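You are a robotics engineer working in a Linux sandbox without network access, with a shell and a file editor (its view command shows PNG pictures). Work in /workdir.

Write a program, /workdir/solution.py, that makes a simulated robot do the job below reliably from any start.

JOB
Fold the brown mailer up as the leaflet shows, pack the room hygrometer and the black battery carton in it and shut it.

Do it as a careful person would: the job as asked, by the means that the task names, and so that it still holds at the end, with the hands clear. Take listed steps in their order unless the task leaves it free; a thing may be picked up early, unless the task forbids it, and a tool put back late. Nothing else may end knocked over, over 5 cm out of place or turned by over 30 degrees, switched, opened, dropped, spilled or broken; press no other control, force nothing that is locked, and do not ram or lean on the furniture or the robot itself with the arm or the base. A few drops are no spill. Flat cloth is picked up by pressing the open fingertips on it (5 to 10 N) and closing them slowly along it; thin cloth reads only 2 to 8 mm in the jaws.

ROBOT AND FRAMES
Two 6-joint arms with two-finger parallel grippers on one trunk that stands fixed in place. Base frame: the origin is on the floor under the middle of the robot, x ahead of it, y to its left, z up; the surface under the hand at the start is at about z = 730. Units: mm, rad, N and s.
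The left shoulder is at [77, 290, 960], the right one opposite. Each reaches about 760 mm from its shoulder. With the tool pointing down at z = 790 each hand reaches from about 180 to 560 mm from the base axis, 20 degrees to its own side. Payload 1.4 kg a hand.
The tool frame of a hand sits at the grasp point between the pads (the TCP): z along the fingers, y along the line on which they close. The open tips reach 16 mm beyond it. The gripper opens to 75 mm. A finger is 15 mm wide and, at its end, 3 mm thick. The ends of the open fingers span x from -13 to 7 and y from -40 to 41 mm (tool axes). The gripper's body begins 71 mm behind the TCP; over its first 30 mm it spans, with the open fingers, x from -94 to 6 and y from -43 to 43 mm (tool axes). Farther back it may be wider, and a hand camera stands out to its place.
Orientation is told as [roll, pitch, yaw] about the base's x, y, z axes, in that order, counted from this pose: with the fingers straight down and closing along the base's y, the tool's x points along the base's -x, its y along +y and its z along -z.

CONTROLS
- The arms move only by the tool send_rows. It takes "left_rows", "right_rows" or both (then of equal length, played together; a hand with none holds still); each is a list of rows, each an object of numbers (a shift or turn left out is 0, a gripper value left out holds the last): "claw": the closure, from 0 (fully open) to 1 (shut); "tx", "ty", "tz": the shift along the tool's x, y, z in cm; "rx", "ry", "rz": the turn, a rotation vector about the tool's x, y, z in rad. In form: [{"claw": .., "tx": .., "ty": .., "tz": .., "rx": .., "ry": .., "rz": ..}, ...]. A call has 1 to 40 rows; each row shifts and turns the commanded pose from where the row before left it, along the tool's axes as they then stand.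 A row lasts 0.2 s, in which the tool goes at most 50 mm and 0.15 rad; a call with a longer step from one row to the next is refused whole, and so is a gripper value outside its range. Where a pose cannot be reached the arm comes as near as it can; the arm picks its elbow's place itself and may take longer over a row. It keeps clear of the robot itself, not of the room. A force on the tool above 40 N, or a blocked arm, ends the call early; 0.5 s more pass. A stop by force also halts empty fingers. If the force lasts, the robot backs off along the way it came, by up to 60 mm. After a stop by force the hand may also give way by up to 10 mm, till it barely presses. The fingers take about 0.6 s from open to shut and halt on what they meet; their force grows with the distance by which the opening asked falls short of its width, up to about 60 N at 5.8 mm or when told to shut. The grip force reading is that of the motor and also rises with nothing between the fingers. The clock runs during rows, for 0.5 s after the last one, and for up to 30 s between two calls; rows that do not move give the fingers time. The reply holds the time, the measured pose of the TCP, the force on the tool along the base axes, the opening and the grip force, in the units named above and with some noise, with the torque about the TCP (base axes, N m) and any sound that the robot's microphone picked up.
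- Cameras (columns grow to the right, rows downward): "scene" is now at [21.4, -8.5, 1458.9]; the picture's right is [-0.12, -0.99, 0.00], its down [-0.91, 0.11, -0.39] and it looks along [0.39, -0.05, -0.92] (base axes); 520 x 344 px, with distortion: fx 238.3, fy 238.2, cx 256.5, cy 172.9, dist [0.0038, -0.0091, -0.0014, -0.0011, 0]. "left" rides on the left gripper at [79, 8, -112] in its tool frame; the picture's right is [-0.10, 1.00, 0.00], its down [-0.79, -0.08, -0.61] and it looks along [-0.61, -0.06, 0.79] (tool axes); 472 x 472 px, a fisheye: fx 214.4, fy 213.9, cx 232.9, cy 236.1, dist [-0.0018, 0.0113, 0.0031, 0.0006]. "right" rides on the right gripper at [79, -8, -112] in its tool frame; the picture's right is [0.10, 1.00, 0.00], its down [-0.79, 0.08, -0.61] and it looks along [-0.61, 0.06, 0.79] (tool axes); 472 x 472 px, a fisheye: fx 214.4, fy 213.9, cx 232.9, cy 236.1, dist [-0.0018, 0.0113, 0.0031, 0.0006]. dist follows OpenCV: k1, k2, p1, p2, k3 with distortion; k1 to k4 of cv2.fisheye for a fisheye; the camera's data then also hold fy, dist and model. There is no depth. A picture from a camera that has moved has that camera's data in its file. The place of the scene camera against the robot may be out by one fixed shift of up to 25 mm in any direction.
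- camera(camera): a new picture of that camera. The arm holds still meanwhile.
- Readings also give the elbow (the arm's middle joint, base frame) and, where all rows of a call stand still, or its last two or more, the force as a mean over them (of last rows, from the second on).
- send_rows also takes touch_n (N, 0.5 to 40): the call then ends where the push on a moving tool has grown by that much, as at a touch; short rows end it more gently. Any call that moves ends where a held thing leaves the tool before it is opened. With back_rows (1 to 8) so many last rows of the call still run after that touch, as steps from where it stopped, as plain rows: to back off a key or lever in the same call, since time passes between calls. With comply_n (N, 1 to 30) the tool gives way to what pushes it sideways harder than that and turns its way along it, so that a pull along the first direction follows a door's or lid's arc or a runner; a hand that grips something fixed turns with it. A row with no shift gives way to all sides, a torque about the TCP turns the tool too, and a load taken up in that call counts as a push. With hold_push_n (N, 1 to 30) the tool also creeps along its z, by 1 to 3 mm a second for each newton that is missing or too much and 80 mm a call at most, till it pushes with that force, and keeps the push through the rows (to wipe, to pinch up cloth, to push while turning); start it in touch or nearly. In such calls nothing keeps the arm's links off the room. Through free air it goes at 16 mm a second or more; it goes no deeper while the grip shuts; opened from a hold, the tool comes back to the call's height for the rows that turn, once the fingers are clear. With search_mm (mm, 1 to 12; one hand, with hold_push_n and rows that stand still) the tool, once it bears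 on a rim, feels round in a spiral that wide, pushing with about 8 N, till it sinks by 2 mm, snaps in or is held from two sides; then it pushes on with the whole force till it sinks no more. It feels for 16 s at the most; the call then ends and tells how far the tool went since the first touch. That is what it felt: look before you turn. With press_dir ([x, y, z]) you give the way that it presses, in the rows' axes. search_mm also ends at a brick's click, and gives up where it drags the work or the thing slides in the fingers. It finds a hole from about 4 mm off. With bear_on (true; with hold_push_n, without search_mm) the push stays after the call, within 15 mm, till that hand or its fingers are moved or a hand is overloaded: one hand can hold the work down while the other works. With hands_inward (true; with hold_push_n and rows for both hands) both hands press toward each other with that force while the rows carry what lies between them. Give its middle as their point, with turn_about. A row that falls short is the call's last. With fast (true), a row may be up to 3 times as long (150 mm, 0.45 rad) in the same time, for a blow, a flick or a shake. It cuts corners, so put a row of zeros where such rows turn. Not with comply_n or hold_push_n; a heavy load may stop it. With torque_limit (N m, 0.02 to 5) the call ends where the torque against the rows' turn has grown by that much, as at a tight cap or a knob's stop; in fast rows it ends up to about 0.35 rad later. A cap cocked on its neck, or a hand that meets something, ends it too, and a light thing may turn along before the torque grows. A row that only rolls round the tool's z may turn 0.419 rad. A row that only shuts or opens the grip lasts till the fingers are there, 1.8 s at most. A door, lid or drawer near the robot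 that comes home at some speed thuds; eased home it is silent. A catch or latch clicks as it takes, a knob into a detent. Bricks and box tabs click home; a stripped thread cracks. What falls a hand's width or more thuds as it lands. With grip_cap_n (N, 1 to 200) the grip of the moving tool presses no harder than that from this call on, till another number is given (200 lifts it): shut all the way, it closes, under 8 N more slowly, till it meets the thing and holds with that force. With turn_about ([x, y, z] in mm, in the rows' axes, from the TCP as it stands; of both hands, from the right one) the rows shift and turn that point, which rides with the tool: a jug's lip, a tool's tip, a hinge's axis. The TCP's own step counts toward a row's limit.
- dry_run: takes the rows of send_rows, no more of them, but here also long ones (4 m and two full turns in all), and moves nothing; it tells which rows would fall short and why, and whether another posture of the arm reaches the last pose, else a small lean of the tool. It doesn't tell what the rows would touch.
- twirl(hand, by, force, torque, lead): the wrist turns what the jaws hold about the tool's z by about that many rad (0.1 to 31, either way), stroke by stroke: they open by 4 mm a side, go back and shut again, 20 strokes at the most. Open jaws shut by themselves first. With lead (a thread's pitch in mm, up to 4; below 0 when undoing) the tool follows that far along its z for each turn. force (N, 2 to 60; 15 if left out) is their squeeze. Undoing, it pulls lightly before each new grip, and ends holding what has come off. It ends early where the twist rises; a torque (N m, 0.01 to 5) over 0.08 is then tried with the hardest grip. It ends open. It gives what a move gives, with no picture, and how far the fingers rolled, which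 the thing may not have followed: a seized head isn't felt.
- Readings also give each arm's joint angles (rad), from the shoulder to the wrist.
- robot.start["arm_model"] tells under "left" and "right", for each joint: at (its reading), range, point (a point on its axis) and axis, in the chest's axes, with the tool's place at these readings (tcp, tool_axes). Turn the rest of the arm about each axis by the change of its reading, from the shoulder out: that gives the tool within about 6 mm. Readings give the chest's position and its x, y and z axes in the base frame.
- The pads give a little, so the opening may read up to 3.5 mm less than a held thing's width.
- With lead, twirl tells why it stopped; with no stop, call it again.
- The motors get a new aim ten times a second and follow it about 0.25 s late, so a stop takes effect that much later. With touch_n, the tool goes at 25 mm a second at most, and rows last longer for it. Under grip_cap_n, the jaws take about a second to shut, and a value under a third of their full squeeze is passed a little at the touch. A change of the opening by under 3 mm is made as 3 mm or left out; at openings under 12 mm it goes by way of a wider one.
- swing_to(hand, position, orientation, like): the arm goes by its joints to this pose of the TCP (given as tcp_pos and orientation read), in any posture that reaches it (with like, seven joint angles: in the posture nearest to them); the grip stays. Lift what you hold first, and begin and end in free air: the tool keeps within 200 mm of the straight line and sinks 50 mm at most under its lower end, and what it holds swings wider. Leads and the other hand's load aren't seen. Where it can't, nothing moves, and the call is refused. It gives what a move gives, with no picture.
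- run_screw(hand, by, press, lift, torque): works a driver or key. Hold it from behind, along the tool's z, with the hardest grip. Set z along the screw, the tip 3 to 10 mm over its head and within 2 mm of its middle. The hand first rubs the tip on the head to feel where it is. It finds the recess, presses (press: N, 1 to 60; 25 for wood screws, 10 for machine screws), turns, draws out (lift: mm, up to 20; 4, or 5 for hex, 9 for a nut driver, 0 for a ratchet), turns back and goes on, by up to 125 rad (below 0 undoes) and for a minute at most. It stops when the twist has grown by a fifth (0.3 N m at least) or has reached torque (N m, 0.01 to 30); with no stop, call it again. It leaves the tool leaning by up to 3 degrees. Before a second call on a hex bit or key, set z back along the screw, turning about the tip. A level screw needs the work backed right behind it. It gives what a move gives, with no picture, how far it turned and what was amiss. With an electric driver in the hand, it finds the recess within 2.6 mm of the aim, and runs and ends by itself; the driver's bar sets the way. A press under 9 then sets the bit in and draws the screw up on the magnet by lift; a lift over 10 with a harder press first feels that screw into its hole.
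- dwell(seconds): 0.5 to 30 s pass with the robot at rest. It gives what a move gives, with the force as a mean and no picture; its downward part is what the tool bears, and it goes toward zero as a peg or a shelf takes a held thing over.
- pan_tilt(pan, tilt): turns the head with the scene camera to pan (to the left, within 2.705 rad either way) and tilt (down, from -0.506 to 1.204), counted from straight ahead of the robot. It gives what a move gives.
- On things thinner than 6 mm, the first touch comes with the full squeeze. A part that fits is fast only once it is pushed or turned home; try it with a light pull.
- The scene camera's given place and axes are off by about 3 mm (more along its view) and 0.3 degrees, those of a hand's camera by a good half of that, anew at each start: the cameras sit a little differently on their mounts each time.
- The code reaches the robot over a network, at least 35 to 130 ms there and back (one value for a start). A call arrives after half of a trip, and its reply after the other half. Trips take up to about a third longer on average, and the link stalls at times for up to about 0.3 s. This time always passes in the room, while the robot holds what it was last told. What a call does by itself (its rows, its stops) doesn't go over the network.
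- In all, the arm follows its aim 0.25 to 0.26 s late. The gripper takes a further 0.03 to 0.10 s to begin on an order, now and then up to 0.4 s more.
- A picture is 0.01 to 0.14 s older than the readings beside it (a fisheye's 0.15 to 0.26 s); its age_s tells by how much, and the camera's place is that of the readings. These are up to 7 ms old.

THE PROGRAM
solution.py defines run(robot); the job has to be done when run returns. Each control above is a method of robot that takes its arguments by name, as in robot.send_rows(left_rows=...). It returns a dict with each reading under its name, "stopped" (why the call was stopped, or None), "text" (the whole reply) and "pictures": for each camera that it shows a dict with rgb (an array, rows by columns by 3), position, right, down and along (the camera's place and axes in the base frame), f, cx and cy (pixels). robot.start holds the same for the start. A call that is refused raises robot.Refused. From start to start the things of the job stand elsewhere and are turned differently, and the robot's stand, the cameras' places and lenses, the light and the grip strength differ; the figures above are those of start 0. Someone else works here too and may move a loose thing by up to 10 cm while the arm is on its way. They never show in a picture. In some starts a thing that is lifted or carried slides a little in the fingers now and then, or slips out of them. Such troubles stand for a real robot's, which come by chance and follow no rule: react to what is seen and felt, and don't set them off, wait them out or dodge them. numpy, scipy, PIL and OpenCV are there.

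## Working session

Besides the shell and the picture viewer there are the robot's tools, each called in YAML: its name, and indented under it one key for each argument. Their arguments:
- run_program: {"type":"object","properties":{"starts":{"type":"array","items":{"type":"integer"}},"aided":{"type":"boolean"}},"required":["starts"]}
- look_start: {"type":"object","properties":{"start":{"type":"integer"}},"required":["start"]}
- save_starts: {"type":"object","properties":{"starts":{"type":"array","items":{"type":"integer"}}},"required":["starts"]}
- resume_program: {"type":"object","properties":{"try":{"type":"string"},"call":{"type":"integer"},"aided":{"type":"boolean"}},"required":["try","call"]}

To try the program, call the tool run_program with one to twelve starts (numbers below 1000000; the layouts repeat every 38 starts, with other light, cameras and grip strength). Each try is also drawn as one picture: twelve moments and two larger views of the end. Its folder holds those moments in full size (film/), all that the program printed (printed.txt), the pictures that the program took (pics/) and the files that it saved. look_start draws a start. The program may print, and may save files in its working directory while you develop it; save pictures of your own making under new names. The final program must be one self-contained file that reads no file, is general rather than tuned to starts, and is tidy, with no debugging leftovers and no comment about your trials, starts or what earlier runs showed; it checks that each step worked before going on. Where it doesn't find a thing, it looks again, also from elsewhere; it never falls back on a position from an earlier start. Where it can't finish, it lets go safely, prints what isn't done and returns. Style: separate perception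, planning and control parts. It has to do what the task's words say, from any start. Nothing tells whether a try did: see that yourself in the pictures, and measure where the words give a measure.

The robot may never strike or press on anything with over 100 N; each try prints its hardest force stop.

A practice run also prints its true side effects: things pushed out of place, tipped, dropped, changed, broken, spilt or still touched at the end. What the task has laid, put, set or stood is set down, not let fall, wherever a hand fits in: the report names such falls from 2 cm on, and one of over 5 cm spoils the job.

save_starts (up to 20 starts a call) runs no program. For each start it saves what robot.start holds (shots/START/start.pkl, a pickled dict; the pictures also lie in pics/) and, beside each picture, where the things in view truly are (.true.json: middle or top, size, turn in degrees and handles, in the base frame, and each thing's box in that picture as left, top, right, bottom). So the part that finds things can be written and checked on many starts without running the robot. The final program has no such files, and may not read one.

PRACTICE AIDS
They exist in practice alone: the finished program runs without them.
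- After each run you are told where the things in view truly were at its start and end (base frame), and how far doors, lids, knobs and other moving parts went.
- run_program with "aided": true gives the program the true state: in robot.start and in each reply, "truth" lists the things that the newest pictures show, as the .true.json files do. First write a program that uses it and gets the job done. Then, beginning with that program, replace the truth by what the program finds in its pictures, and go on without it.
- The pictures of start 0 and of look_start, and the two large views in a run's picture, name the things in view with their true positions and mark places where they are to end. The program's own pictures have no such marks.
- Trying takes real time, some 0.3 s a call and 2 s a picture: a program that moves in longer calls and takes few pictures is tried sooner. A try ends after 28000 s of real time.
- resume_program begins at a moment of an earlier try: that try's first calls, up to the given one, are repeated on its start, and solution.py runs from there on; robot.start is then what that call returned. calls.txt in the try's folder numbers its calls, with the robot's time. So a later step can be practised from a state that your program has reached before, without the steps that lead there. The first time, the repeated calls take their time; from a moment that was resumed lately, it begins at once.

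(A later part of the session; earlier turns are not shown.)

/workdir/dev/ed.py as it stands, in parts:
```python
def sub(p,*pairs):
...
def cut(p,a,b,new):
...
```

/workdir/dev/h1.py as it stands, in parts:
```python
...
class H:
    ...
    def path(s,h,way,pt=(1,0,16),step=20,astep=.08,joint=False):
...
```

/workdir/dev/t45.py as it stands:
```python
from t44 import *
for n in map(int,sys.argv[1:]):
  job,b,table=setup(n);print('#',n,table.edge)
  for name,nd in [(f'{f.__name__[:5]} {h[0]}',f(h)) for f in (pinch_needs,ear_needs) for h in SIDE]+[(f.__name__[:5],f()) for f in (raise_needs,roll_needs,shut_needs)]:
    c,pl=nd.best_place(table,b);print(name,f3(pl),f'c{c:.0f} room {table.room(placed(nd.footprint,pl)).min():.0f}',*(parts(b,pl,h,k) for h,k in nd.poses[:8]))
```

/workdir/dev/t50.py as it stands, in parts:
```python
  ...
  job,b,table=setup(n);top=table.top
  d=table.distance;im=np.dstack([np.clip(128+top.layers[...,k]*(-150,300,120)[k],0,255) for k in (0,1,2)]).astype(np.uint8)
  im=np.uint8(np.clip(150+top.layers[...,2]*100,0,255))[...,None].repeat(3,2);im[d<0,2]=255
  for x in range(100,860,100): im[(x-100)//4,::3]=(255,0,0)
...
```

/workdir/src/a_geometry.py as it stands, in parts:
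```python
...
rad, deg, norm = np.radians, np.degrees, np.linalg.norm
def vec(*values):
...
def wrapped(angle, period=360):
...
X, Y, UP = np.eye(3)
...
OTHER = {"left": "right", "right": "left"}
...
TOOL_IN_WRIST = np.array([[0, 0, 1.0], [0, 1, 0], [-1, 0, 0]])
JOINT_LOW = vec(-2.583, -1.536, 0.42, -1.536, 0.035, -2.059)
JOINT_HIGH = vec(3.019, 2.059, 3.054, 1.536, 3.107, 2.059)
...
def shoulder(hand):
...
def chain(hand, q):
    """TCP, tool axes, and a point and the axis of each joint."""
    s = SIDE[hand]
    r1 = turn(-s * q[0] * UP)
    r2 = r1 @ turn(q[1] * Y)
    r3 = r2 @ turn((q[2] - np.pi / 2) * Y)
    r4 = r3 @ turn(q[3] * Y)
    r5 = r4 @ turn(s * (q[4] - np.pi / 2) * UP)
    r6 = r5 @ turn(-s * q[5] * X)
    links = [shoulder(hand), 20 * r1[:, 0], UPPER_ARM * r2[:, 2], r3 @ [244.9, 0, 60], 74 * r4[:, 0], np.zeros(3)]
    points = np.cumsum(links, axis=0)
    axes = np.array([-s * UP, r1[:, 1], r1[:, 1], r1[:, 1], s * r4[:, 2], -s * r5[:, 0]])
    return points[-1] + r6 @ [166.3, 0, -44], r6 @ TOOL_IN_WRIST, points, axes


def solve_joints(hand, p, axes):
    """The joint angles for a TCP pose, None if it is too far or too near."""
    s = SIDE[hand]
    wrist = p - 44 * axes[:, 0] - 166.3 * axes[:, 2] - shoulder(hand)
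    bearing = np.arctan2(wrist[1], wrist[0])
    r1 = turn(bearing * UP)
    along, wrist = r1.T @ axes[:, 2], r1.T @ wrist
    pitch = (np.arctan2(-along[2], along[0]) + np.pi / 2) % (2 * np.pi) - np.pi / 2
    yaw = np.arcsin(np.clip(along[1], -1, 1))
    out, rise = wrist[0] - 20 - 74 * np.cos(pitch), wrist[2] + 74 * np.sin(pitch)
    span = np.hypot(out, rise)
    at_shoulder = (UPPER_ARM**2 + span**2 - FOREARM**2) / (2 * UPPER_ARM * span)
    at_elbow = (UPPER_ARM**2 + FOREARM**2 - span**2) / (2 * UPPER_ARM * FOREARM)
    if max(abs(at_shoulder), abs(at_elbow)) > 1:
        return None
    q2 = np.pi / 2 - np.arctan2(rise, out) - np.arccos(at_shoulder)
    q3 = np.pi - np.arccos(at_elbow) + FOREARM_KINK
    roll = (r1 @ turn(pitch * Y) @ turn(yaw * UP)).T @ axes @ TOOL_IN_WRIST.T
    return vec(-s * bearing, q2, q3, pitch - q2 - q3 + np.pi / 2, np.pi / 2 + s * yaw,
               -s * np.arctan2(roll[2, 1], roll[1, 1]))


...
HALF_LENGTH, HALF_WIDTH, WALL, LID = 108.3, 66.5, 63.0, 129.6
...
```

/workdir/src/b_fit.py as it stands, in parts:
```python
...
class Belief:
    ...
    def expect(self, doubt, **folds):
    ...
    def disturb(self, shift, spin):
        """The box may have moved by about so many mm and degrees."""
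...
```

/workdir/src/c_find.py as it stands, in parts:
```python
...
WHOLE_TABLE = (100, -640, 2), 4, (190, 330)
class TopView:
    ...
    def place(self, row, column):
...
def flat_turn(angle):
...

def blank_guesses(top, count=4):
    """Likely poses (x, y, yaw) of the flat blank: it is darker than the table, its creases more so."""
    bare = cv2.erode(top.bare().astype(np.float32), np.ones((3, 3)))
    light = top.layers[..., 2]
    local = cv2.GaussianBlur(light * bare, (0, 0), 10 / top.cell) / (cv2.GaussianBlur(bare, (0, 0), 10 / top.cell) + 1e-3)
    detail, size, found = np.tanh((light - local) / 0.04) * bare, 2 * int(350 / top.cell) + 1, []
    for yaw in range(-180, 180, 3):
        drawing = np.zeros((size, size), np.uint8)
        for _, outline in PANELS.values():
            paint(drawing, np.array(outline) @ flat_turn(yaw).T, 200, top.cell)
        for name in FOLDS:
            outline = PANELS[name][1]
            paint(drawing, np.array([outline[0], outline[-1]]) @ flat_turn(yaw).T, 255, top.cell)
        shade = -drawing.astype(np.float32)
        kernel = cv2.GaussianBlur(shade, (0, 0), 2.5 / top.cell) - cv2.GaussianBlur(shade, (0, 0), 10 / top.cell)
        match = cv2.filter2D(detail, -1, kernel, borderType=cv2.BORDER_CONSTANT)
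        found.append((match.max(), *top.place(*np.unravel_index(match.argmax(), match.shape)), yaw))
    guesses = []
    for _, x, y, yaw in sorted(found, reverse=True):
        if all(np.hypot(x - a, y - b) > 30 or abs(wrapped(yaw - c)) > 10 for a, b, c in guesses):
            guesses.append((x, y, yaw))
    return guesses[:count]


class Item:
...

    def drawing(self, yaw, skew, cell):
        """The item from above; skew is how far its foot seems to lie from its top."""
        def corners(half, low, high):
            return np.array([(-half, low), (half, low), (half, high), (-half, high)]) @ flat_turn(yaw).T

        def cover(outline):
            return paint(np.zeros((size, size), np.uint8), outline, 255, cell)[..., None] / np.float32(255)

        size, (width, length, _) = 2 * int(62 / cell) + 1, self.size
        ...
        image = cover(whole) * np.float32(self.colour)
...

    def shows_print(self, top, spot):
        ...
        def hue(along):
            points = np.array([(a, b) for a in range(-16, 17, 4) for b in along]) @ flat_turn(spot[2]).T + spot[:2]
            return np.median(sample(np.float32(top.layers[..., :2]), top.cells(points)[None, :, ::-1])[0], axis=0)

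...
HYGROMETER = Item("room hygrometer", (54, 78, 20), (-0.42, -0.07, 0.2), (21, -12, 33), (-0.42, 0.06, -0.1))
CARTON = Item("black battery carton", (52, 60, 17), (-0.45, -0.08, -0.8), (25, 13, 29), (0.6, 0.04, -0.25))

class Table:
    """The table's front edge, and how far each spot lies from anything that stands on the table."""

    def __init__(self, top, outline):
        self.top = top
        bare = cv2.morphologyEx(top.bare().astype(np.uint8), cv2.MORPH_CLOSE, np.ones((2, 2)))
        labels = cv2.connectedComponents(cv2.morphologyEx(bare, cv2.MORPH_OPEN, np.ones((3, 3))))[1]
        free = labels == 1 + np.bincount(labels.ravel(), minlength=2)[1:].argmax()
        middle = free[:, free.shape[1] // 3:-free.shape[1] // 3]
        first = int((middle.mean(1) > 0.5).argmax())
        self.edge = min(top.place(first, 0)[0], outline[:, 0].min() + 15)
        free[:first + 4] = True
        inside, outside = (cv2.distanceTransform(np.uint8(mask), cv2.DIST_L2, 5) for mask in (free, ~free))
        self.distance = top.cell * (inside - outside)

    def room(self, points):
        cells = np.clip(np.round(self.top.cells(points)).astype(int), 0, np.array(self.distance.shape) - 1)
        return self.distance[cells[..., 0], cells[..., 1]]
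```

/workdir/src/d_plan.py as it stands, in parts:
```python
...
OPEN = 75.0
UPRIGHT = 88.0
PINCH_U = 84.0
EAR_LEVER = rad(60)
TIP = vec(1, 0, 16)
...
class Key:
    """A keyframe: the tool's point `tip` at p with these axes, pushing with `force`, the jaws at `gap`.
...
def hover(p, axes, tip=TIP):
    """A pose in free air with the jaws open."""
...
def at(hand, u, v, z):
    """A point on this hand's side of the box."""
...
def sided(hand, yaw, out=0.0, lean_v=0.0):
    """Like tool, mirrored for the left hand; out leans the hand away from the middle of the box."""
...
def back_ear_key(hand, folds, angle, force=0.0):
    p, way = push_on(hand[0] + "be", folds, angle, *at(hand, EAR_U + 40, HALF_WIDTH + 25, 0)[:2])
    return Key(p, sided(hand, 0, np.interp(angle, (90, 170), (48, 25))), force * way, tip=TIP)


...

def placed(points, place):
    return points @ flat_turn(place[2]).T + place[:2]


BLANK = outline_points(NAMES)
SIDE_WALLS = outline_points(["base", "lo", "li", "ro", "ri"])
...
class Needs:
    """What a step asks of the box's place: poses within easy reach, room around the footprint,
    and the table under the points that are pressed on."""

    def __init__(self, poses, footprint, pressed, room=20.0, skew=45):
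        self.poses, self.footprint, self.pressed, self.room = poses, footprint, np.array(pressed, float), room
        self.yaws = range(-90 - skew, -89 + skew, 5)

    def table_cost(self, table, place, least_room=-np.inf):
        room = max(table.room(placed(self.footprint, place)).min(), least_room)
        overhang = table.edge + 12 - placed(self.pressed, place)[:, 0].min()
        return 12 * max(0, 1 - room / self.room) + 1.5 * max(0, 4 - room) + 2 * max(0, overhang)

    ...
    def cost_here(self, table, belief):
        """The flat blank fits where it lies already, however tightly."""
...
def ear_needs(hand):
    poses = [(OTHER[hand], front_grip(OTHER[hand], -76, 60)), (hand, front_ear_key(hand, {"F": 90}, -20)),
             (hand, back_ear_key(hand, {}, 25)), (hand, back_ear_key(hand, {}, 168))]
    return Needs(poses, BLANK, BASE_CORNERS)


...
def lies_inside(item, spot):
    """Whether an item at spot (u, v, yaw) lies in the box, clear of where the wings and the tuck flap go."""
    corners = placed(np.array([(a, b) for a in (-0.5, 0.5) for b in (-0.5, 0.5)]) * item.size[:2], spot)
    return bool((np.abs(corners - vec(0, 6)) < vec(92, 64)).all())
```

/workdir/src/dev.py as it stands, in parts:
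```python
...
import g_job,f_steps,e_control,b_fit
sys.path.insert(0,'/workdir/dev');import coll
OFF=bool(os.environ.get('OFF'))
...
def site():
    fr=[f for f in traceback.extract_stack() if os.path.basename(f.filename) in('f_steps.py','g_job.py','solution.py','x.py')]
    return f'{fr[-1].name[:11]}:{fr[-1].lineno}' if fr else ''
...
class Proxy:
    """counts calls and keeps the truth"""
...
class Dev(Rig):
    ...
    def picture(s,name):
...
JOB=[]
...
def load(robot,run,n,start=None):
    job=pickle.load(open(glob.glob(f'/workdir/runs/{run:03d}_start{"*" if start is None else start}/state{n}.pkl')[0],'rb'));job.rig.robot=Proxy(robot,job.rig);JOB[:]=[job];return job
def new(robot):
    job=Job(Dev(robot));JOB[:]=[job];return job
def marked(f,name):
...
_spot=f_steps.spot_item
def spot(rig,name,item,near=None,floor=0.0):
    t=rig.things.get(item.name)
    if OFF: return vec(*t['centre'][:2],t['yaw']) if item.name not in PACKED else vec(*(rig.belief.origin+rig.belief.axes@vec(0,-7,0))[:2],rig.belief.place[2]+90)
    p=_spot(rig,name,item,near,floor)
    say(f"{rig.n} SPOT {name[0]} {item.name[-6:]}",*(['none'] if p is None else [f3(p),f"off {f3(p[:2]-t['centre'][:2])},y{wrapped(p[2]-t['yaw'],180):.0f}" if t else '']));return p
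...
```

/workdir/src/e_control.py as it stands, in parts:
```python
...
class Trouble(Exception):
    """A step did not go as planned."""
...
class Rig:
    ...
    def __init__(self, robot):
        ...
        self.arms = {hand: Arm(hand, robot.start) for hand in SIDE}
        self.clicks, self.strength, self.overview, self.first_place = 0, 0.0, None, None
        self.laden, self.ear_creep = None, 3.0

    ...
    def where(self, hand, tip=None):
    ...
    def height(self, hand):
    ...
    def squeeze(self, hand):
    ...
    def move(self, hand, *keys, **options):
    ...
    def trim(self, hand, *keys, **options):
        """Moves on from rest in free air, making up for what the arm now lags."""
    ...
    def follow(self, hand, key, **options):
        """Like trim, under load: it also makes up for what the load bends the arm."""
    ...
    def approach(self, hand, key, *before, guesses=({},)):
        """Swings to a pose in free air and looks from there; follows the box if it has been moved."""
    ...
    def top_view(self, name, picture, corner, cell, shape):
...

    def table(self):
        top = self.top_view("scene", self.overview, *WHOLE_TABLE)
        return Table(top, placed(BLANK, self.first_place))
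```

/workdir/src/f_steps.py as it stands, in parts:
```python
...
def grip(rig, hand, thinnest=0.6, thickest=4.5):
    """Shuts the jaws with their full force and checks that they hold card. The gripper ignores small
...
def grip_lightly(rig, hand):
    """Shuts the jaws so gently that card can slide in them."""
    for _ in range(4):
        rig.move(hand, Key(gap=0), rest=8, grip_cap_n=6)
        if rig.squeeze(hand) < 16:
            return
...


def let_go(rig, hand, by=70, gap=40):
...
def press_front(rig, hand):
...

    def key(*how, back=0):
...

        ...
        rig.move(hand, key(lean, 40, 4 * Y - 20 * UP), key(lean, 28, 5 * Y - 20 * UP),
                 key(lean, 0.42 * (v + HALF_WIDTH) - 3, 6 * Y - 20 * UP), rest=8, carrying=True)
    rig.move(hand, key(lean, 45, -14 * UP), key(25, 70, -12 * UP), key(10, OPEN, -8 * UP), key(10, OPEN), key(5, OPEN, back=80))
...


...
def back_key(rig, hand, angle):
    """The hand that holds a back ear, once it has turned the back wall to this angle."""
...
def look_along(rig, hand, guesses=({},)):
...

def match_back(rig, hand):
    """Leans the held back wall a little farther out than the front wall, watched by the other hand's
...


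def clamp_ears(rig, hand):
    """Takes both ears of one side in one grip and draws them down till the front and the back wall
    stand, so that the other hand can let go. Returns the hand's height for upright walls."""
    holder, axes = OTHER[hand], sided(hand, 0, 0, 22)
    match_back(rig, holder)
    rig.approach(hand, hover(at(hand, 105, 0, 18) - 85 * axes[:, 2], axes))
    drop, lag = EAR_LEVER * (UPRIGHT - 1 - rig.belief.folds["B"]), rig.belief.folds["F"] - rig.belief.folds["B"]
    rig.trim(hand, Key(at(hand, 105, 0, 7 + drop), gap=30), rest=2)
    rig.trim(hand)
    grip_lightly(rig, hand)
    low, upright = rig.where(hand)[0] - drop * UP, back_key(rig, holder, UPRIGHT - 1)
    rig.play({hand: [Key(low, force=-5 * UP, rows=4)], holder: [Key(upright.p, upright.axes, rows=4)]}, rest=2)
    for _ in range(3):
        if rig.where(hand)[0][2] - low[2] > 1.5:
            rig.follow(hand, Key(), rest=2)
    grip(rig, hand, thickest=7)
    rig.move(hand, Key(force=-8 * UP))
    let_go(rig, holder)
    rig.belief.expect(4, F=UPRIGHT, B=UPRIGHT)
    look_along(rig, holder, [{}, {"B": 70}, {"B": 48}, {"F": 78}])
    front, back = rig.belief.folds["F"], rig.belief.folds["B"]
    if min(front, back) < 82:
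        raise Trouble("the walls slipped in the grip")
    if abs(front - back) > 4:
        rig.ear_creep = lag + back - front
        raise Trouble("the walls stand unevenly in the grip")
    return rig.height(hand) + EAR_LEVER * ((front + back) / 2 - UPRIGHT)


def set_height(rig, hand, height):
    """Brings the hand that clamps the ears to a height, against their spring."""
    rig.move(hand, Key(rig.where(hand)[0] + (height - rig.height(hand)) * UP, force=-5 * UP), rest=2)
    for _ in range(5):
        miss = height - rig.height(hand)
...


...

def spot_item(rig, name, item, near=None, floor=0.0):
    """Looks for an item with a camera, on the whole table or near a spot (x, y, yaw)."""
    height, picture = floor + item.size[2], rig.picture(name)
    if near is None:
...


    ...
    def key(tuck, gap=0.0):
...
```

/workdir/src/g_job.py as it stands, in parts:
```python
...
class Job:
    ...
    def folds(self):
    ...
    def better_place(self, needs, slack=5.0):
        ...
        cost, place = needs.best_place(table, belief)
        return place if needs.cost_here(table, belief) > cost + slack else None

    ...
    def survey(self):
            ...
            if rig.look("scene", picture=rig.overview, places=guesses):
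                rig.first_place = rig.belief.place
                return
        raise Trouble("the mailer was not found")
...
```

View /workdir/view/a.jpg

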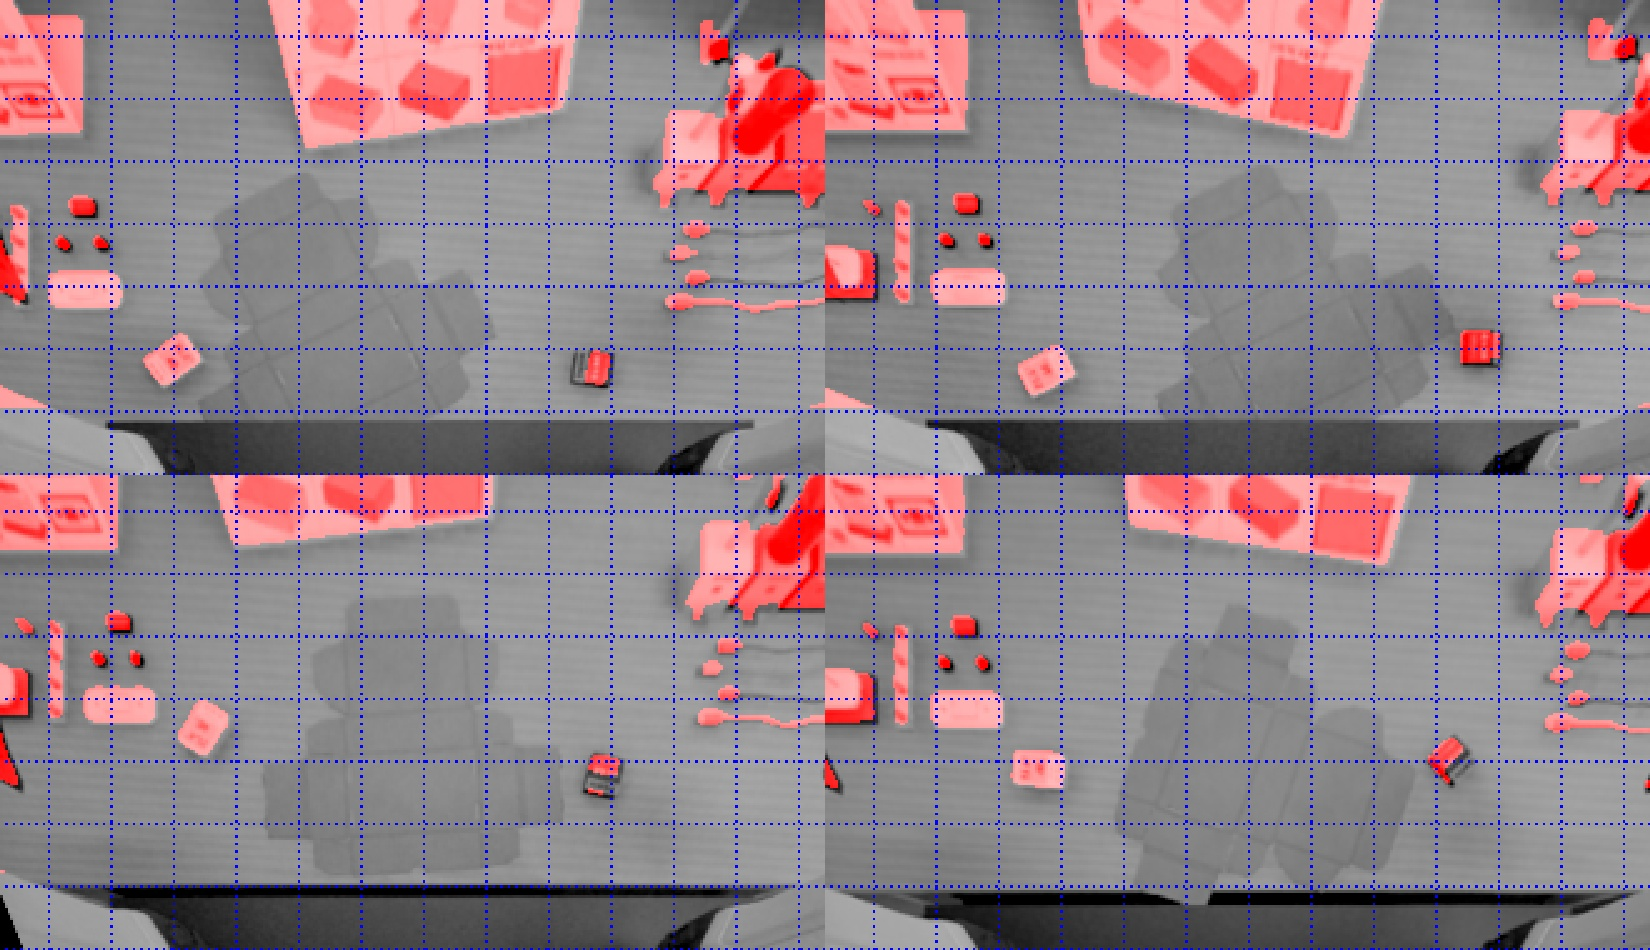

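```bash
cd /workdir; python3 - <<'E'
import sys;sys.path.insert(0,'/workdir/dev')
from ed import sub,cut
cut('c_find.py','class Table:',None,'''class Table:
    """The table's front edge, and how far each spot lies from anything that stands on the table.
    What covers much of the view from above counts as tall."""

    def __init__(self, top, outline, items):
        self.top = top
        bare = cv2.morphologyEx(top.bare().astype(np.uint8), cv2.MORPH_CLOSE, np.ones((2, 2)))
        labels = cv2.connectedComponents(cv2.morphologyEx(bare, cv2.MORPH_OPEN, np.ones((3, 3))))[1]
        free = np.uint8(labels == 1 + np.bincount(labels.ravel(), minlength=2)[1:].argmax())
        middle = free[:, free.shape[1] // 3:-free.shape[1] // 3]
        first = int((middle.mean(1) > 0.5).argmax())
        self.edge = min(top.place(first, 0)[0], outline[:, 0].min() + 15)
        free[:first + 4] = 1
        tall = cv2.morphologyEx(1 - free, cv2.MORPH_OPEN, np.ones((int(85 / top.cell),) * 2))
        tall[:first + int(200 / top.cell)] = 0
        for corners in items:
            cv2.fillPoly(free, [np.int32(np.round(top.cells(corners)[:, ::-1]))], 0)
        inside, outside, aloof = (top.cell * cv2.distanceTransform(mask, cv2.DIST_L2, 5) for mask in (free, 1 - free, 1 - tall))
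        self.distances = {False: inside - outside, True: aloof}

    def room(self, points, tall=False):
        distance = self.distances[tall]
        cells = np.clip(np.round(self.top.cells(points)).astype(int), 0, np.array(distance.shape) - 1)
        return distance[cells[..., 0], cells[..., 1]]
''')
sub('c_find.py','''def blank_guesses(''','''def placed(points, place):
    return points @ flat_turn(place[2]).T + place[:2]


def blank_guesses(''','''    def drawing(self, yaw, skew, cell):''','''    def corners(self, spot):
        return placed(np.array([(-0.5, -0.5), (0.5, -0.5), (0.5, 0.5), (-0.5, 0.5)]) * self.size[:2], spot)

    def drawing(self, yaw, skew, cell):''','''np.array([(a, b) for a in range(-16, 17, 4) for b in along]) @ flat_turn(spot[2]).T + spot[:2]''','''placed(np.array([(a, b) for a in range(-16, 17, 4) for b in along]), spot)''')
sub('d_plan.py','''def placed(points, place):
    return points @ flat_turn(place[2]).T + place[:2]


''','','''    corners = placed(np.array([(a, b) for a in (-0.5, 0.5) for b in (-0.5, 0.5)]) * item.size[:2], spot)
    return bool((np.abs(corners - vec(0, 6))''','''    return bool((np.abs(item.corners(spot) - vec(0, 6))''',
'''        self.yaws = range(-90 - skew, -89 + skew, 5)
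''','''        self.yaws = range(-90 - skew, -89 + skew, 5)
        self.wrists = np.array([(key.p - key.axes @ (key.tip + WRIST))[:2] for _, key in poses])
''','''        return 12 * max(0, 1 - room / self.room) + 1.5 * max(0, 4 - room) + 2 * max(0, overhang)''','''        crowding = 115 - table.room(placed(self.wrists, place), tall=True).min()
        return 12 * max(0, 1 - room / self.room) + 1.5 * max(0, 4 - room) + 2 * max(0, overhang) + max(0, crowding)''',
'''poses within easy reach, room around the footprint,
    and the table under''','''poses within easy reach, room around the footprint
    and the wrists, and the table under''',
'''    return Key(p, sided(hand, 0, np.interp(angle, (90, 170), (48, 25))), force * way, tip=TIP)''',
'''    return Key(p, sided(hand, 0, np.interp(angle, (90, 170), (48, 25)), np.interp(angle, (60, 150), (18, 0))), force * way, tip=TIP)''',
'''             (hand, back_ear_key(hand, {}, 25)), (hand, back_ear_key(hand, {}, 168))]''',
'''             (hand, hover(at(hand, 198, HALF_WIDTH + 25, 20), back_ear_key(hand, {}, 25).axes)), (hand, back_ear_key(hand, {}, 168))]''',
'''UPRIGHT = 88.0
''','''UPRIGHT, EARS_DOWN = 88.0, 91.5
''')
sub('a_geometry.py','''    wrist = p - 44 * axes[:, 0] - 166.3 * axes[:, 2] - shoulder(hand)''','''    wrist = p - axes @ WRIST - shoulder(hand)''',
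'''    return points[-1] + r6 @ [166.3, 0, -44], r6 @ TOOL_IN_WRIST, points, axes''','''    return points[-1] + r6 @ TOOL_IN_WRIST @ WRIST, r6 @ TOOL_IN_WRIST, points, axes''',
'''JOINT_LOW =''','''WRIST = vec(44, 0, 166.3)
JOINT_LOW =''')
cut('e_control.py','    def table(self):',None,'''    def table(self):
        return Table(self.top_view("scene", self.overview, *WHOLE_TABLE), *self.first_seen)
''')
sub('e_control.py','self.overview, self.first_place = 0, 0.0, None, None','self.overview, self.first_seen = 0, 0.0, None, None','''        self.laden, self.ear_creep = None, 3.0''','''        self.laden = None''')
sub('g_job.py','''                rig.first_place = rig.belief.place
''','''                spots = {item: spot_item(rig, "scene", item, picture=rig.overview) for item in (HYGROMETER, CARTON)}
                rig.first_seen = placed(BLANK, rig.belief.place), [item.corners(spot) for item, spot in spots.items() if spot is not None]
''','''        return place if needs.cost_here(table, belief) > cost + slack else None''','''        near = norm((place - belief.place)[:2]) < 10 and abs(wrapped(place[2] - belief.place[2])) < 3.5
        return None if near or needs.cost_here(table, belief) < cost + slack else place''')
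sub('f_steps.py','''def spot_item(rig, name, item, near=None, floor=0.0):''','''def spot_item(rig, name, item, near=None, picture=None):''','''    height, picture = floor + item.size[2], rig.picture(name)''','''    height, picture = item.size[2], picture or rig.picture(name)''',
'''6 * Y - 20 * UP), rest=8, carrying=True)''','''6 * Y - 20 * UP), rest=36, carrying=True)''','''rest=8, grip_cap_n=6)''','''rest=8, grip_cap_n=8)''','rig.squeeze(hand) < 16:','rig.squeeze(hand) < 18:')
cut('f_steps.py','def match_back(','def set_height(','''def clamp_ears(rig, hand):
    """Takes both ears of one side in one grip, so that the other hand can let go of the back wall.
    That wall's ears are first brought down onto the bottom; the front ear is then drawn down beside
    them in a light grip. Returns the hand's height for upright walls."""
    holder, arm, axes = OTHER[hand], rig.arms[hand], sided(hand, 0, 0, 22)
    rig.belief.expect(3, F=rig.belief.folds["F"])
    look_along(rig, hand)
    rig.move(holder, back_key(rig, holder, EARS_DOWN + 3), rest=2)
    rig.belief.expect(2, B=EARS_DOWN - 1)
    rig.belief.disturb(2, 1)
    rig.approach(hand, hover(at(hand, 105, 0, 18) - 85 * axes[:, 2], axes))
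    short = EARS_DOWN - rig.belief.folds["F"]
    rig.trim(hand, Key(at(hand, 105, -0.6 * short, 6.5 + EAR_LEVER * short), gap=30), rest=2)
    rig.trim(hand)
    grip_lightly(rig, hand)
    low, bias = at(hand, 105, 1, 5), arm.bias
    rig.move(hand, Key(low, force=3 * Y - 7 * UP, rows=4), rest=2)
    for _ in range(3):
        if norm((rig.where(hand)[0] - low)[1:]) > 2:
            rig.follow(hand, Key(), rest=2)
    grip(rig, hand, thickest=7)
    arm.bias = bias
    rig.move(hand, Key(rig.where(hand)[0], force=-8 * UP))
    let_go(rig, holder)
    rig.belief.expect(3, F=EARS_DOWN - 1, B=EARS_DOWN - 1)
    look_along(rig, holder, [{}, {"B": 70}, {"B": 48}, {"F": 80}])
    front, back = rig.belief.folds["F"], rig.belief.folds["B"]
    if min(front, back) < 85 or abs(front - back) > 5:
        raise Trouble("the walls slipped in the grip")
    return rig.height(hand) + EAR_LEVER * ((front + back) / 2 - UPRIGHT)


''')
sub('dev.py','def spot(rig,name,item,near=None,floor=0.0):','def spot(rig,name,item,near=None,picture=None):','p=_spot(rig,name,item,near,floor)','p=_spot(rig,name,item,near,picture)')
sub('dev.py','''job.rig.robot=Proxy(robot,job.rig);JOB[:]=[job];return job''','''job.rig.robot=Proxy(robot,job.rig);JOB[:]=[job]
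    if not hasattr(job.rig,'first_seen'): job.rig.first_seen=placed(BLANK,job.rig.first_place),[]
    return job''')
E
cd dev; sed -i 's/d=table.distance;/d=table.distances[False];/; s/im\[d<0,2\]=255/im[d<0,2]=255;im[table.distances[True]<1,1]=40/' t50.py; python3 t50.py; python3 t45.py 29 12 | cut -c1-200
```

```text
29 112.96367022176605
12 120.96367022176605
24 208.0
16 192.89031627982027
# 29 112.96367022176605
pinch l 310,80,-120 c16 room 30 15/j6:27 19/j6:27 133/j4:14 54/j6:51 110/j4:37
pinch r 320,-20,-65 c22 room 8 15/j3:105 19/j6:109 134/j4:15 54/j6:119 112/j4:23
    place 320,40,-90 cost 26+9 here 273,132,-64 0+291 edge 113
ear_n l 320,40,-90 c39 room -4 15/j3:140 15/j3:76 113/j5:131 147/j4:130
    place 320,40,-85 cost 10+25 here 273,132,-64 0+212 edge 113
ear_n r 320,40,-85 c38 room 4 6/j3:93 32/j3:103 139/j5:139 158/j4:88
raise 300,40,-90 c8 room 17 119/j4:136 25/j3:91 119/j4:96 25/j3:145
roll_ 360,100,-90 c3 room 22 44/j3:131 48/j5:134 55/j3:132 48/j3:115 44/j4:151 48/j3:108 55/j3:141 48/j3:175
shut_ 380,40,-90 c4 room 170 64/j3:170 142/j4:150 238/j4:111 257/j4:86 107/j3:149 64/j3:180 142/j4:100 238/j4:98
# 12 120.96367022176605
pinch l 350,80,-105 c12 room 14 28/j3:91 31/j3:97 146/j4:26 68/j6:115 127/j4:36
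pinch r 330,-20,-70 c12 room 20 16/j3:99 20/j3:105 135/j4:25 56/j6:141 114/j4:27
ear_n l 330,20,-90 c11 room 13 25/j3:134 25/j3:84 123/j5:133 157/j4:116
ear_n r 330,20,-90 c11 room 13 25/j3:114 25/j3:88 123/j5:140 157/j4:105
raise 310,-40,-90 c2 room 21 129/j4:88 35/j3:150 129/j4:127 35/j3:96
roll_ 350,-60,-90 c3 room 36 34/j3:187 38/j3:102 46/j3:120 38/j3:146 34/j3:138 38/j5:134 46/j3:113 38/j3:108
shut_ 390,-80,-90 c3 room 148 74/j4:145 151/j4:65 248/j4:77 266/j4:73 116/j3:172 74/j3:162 151/j4:164 248/j4:103
```

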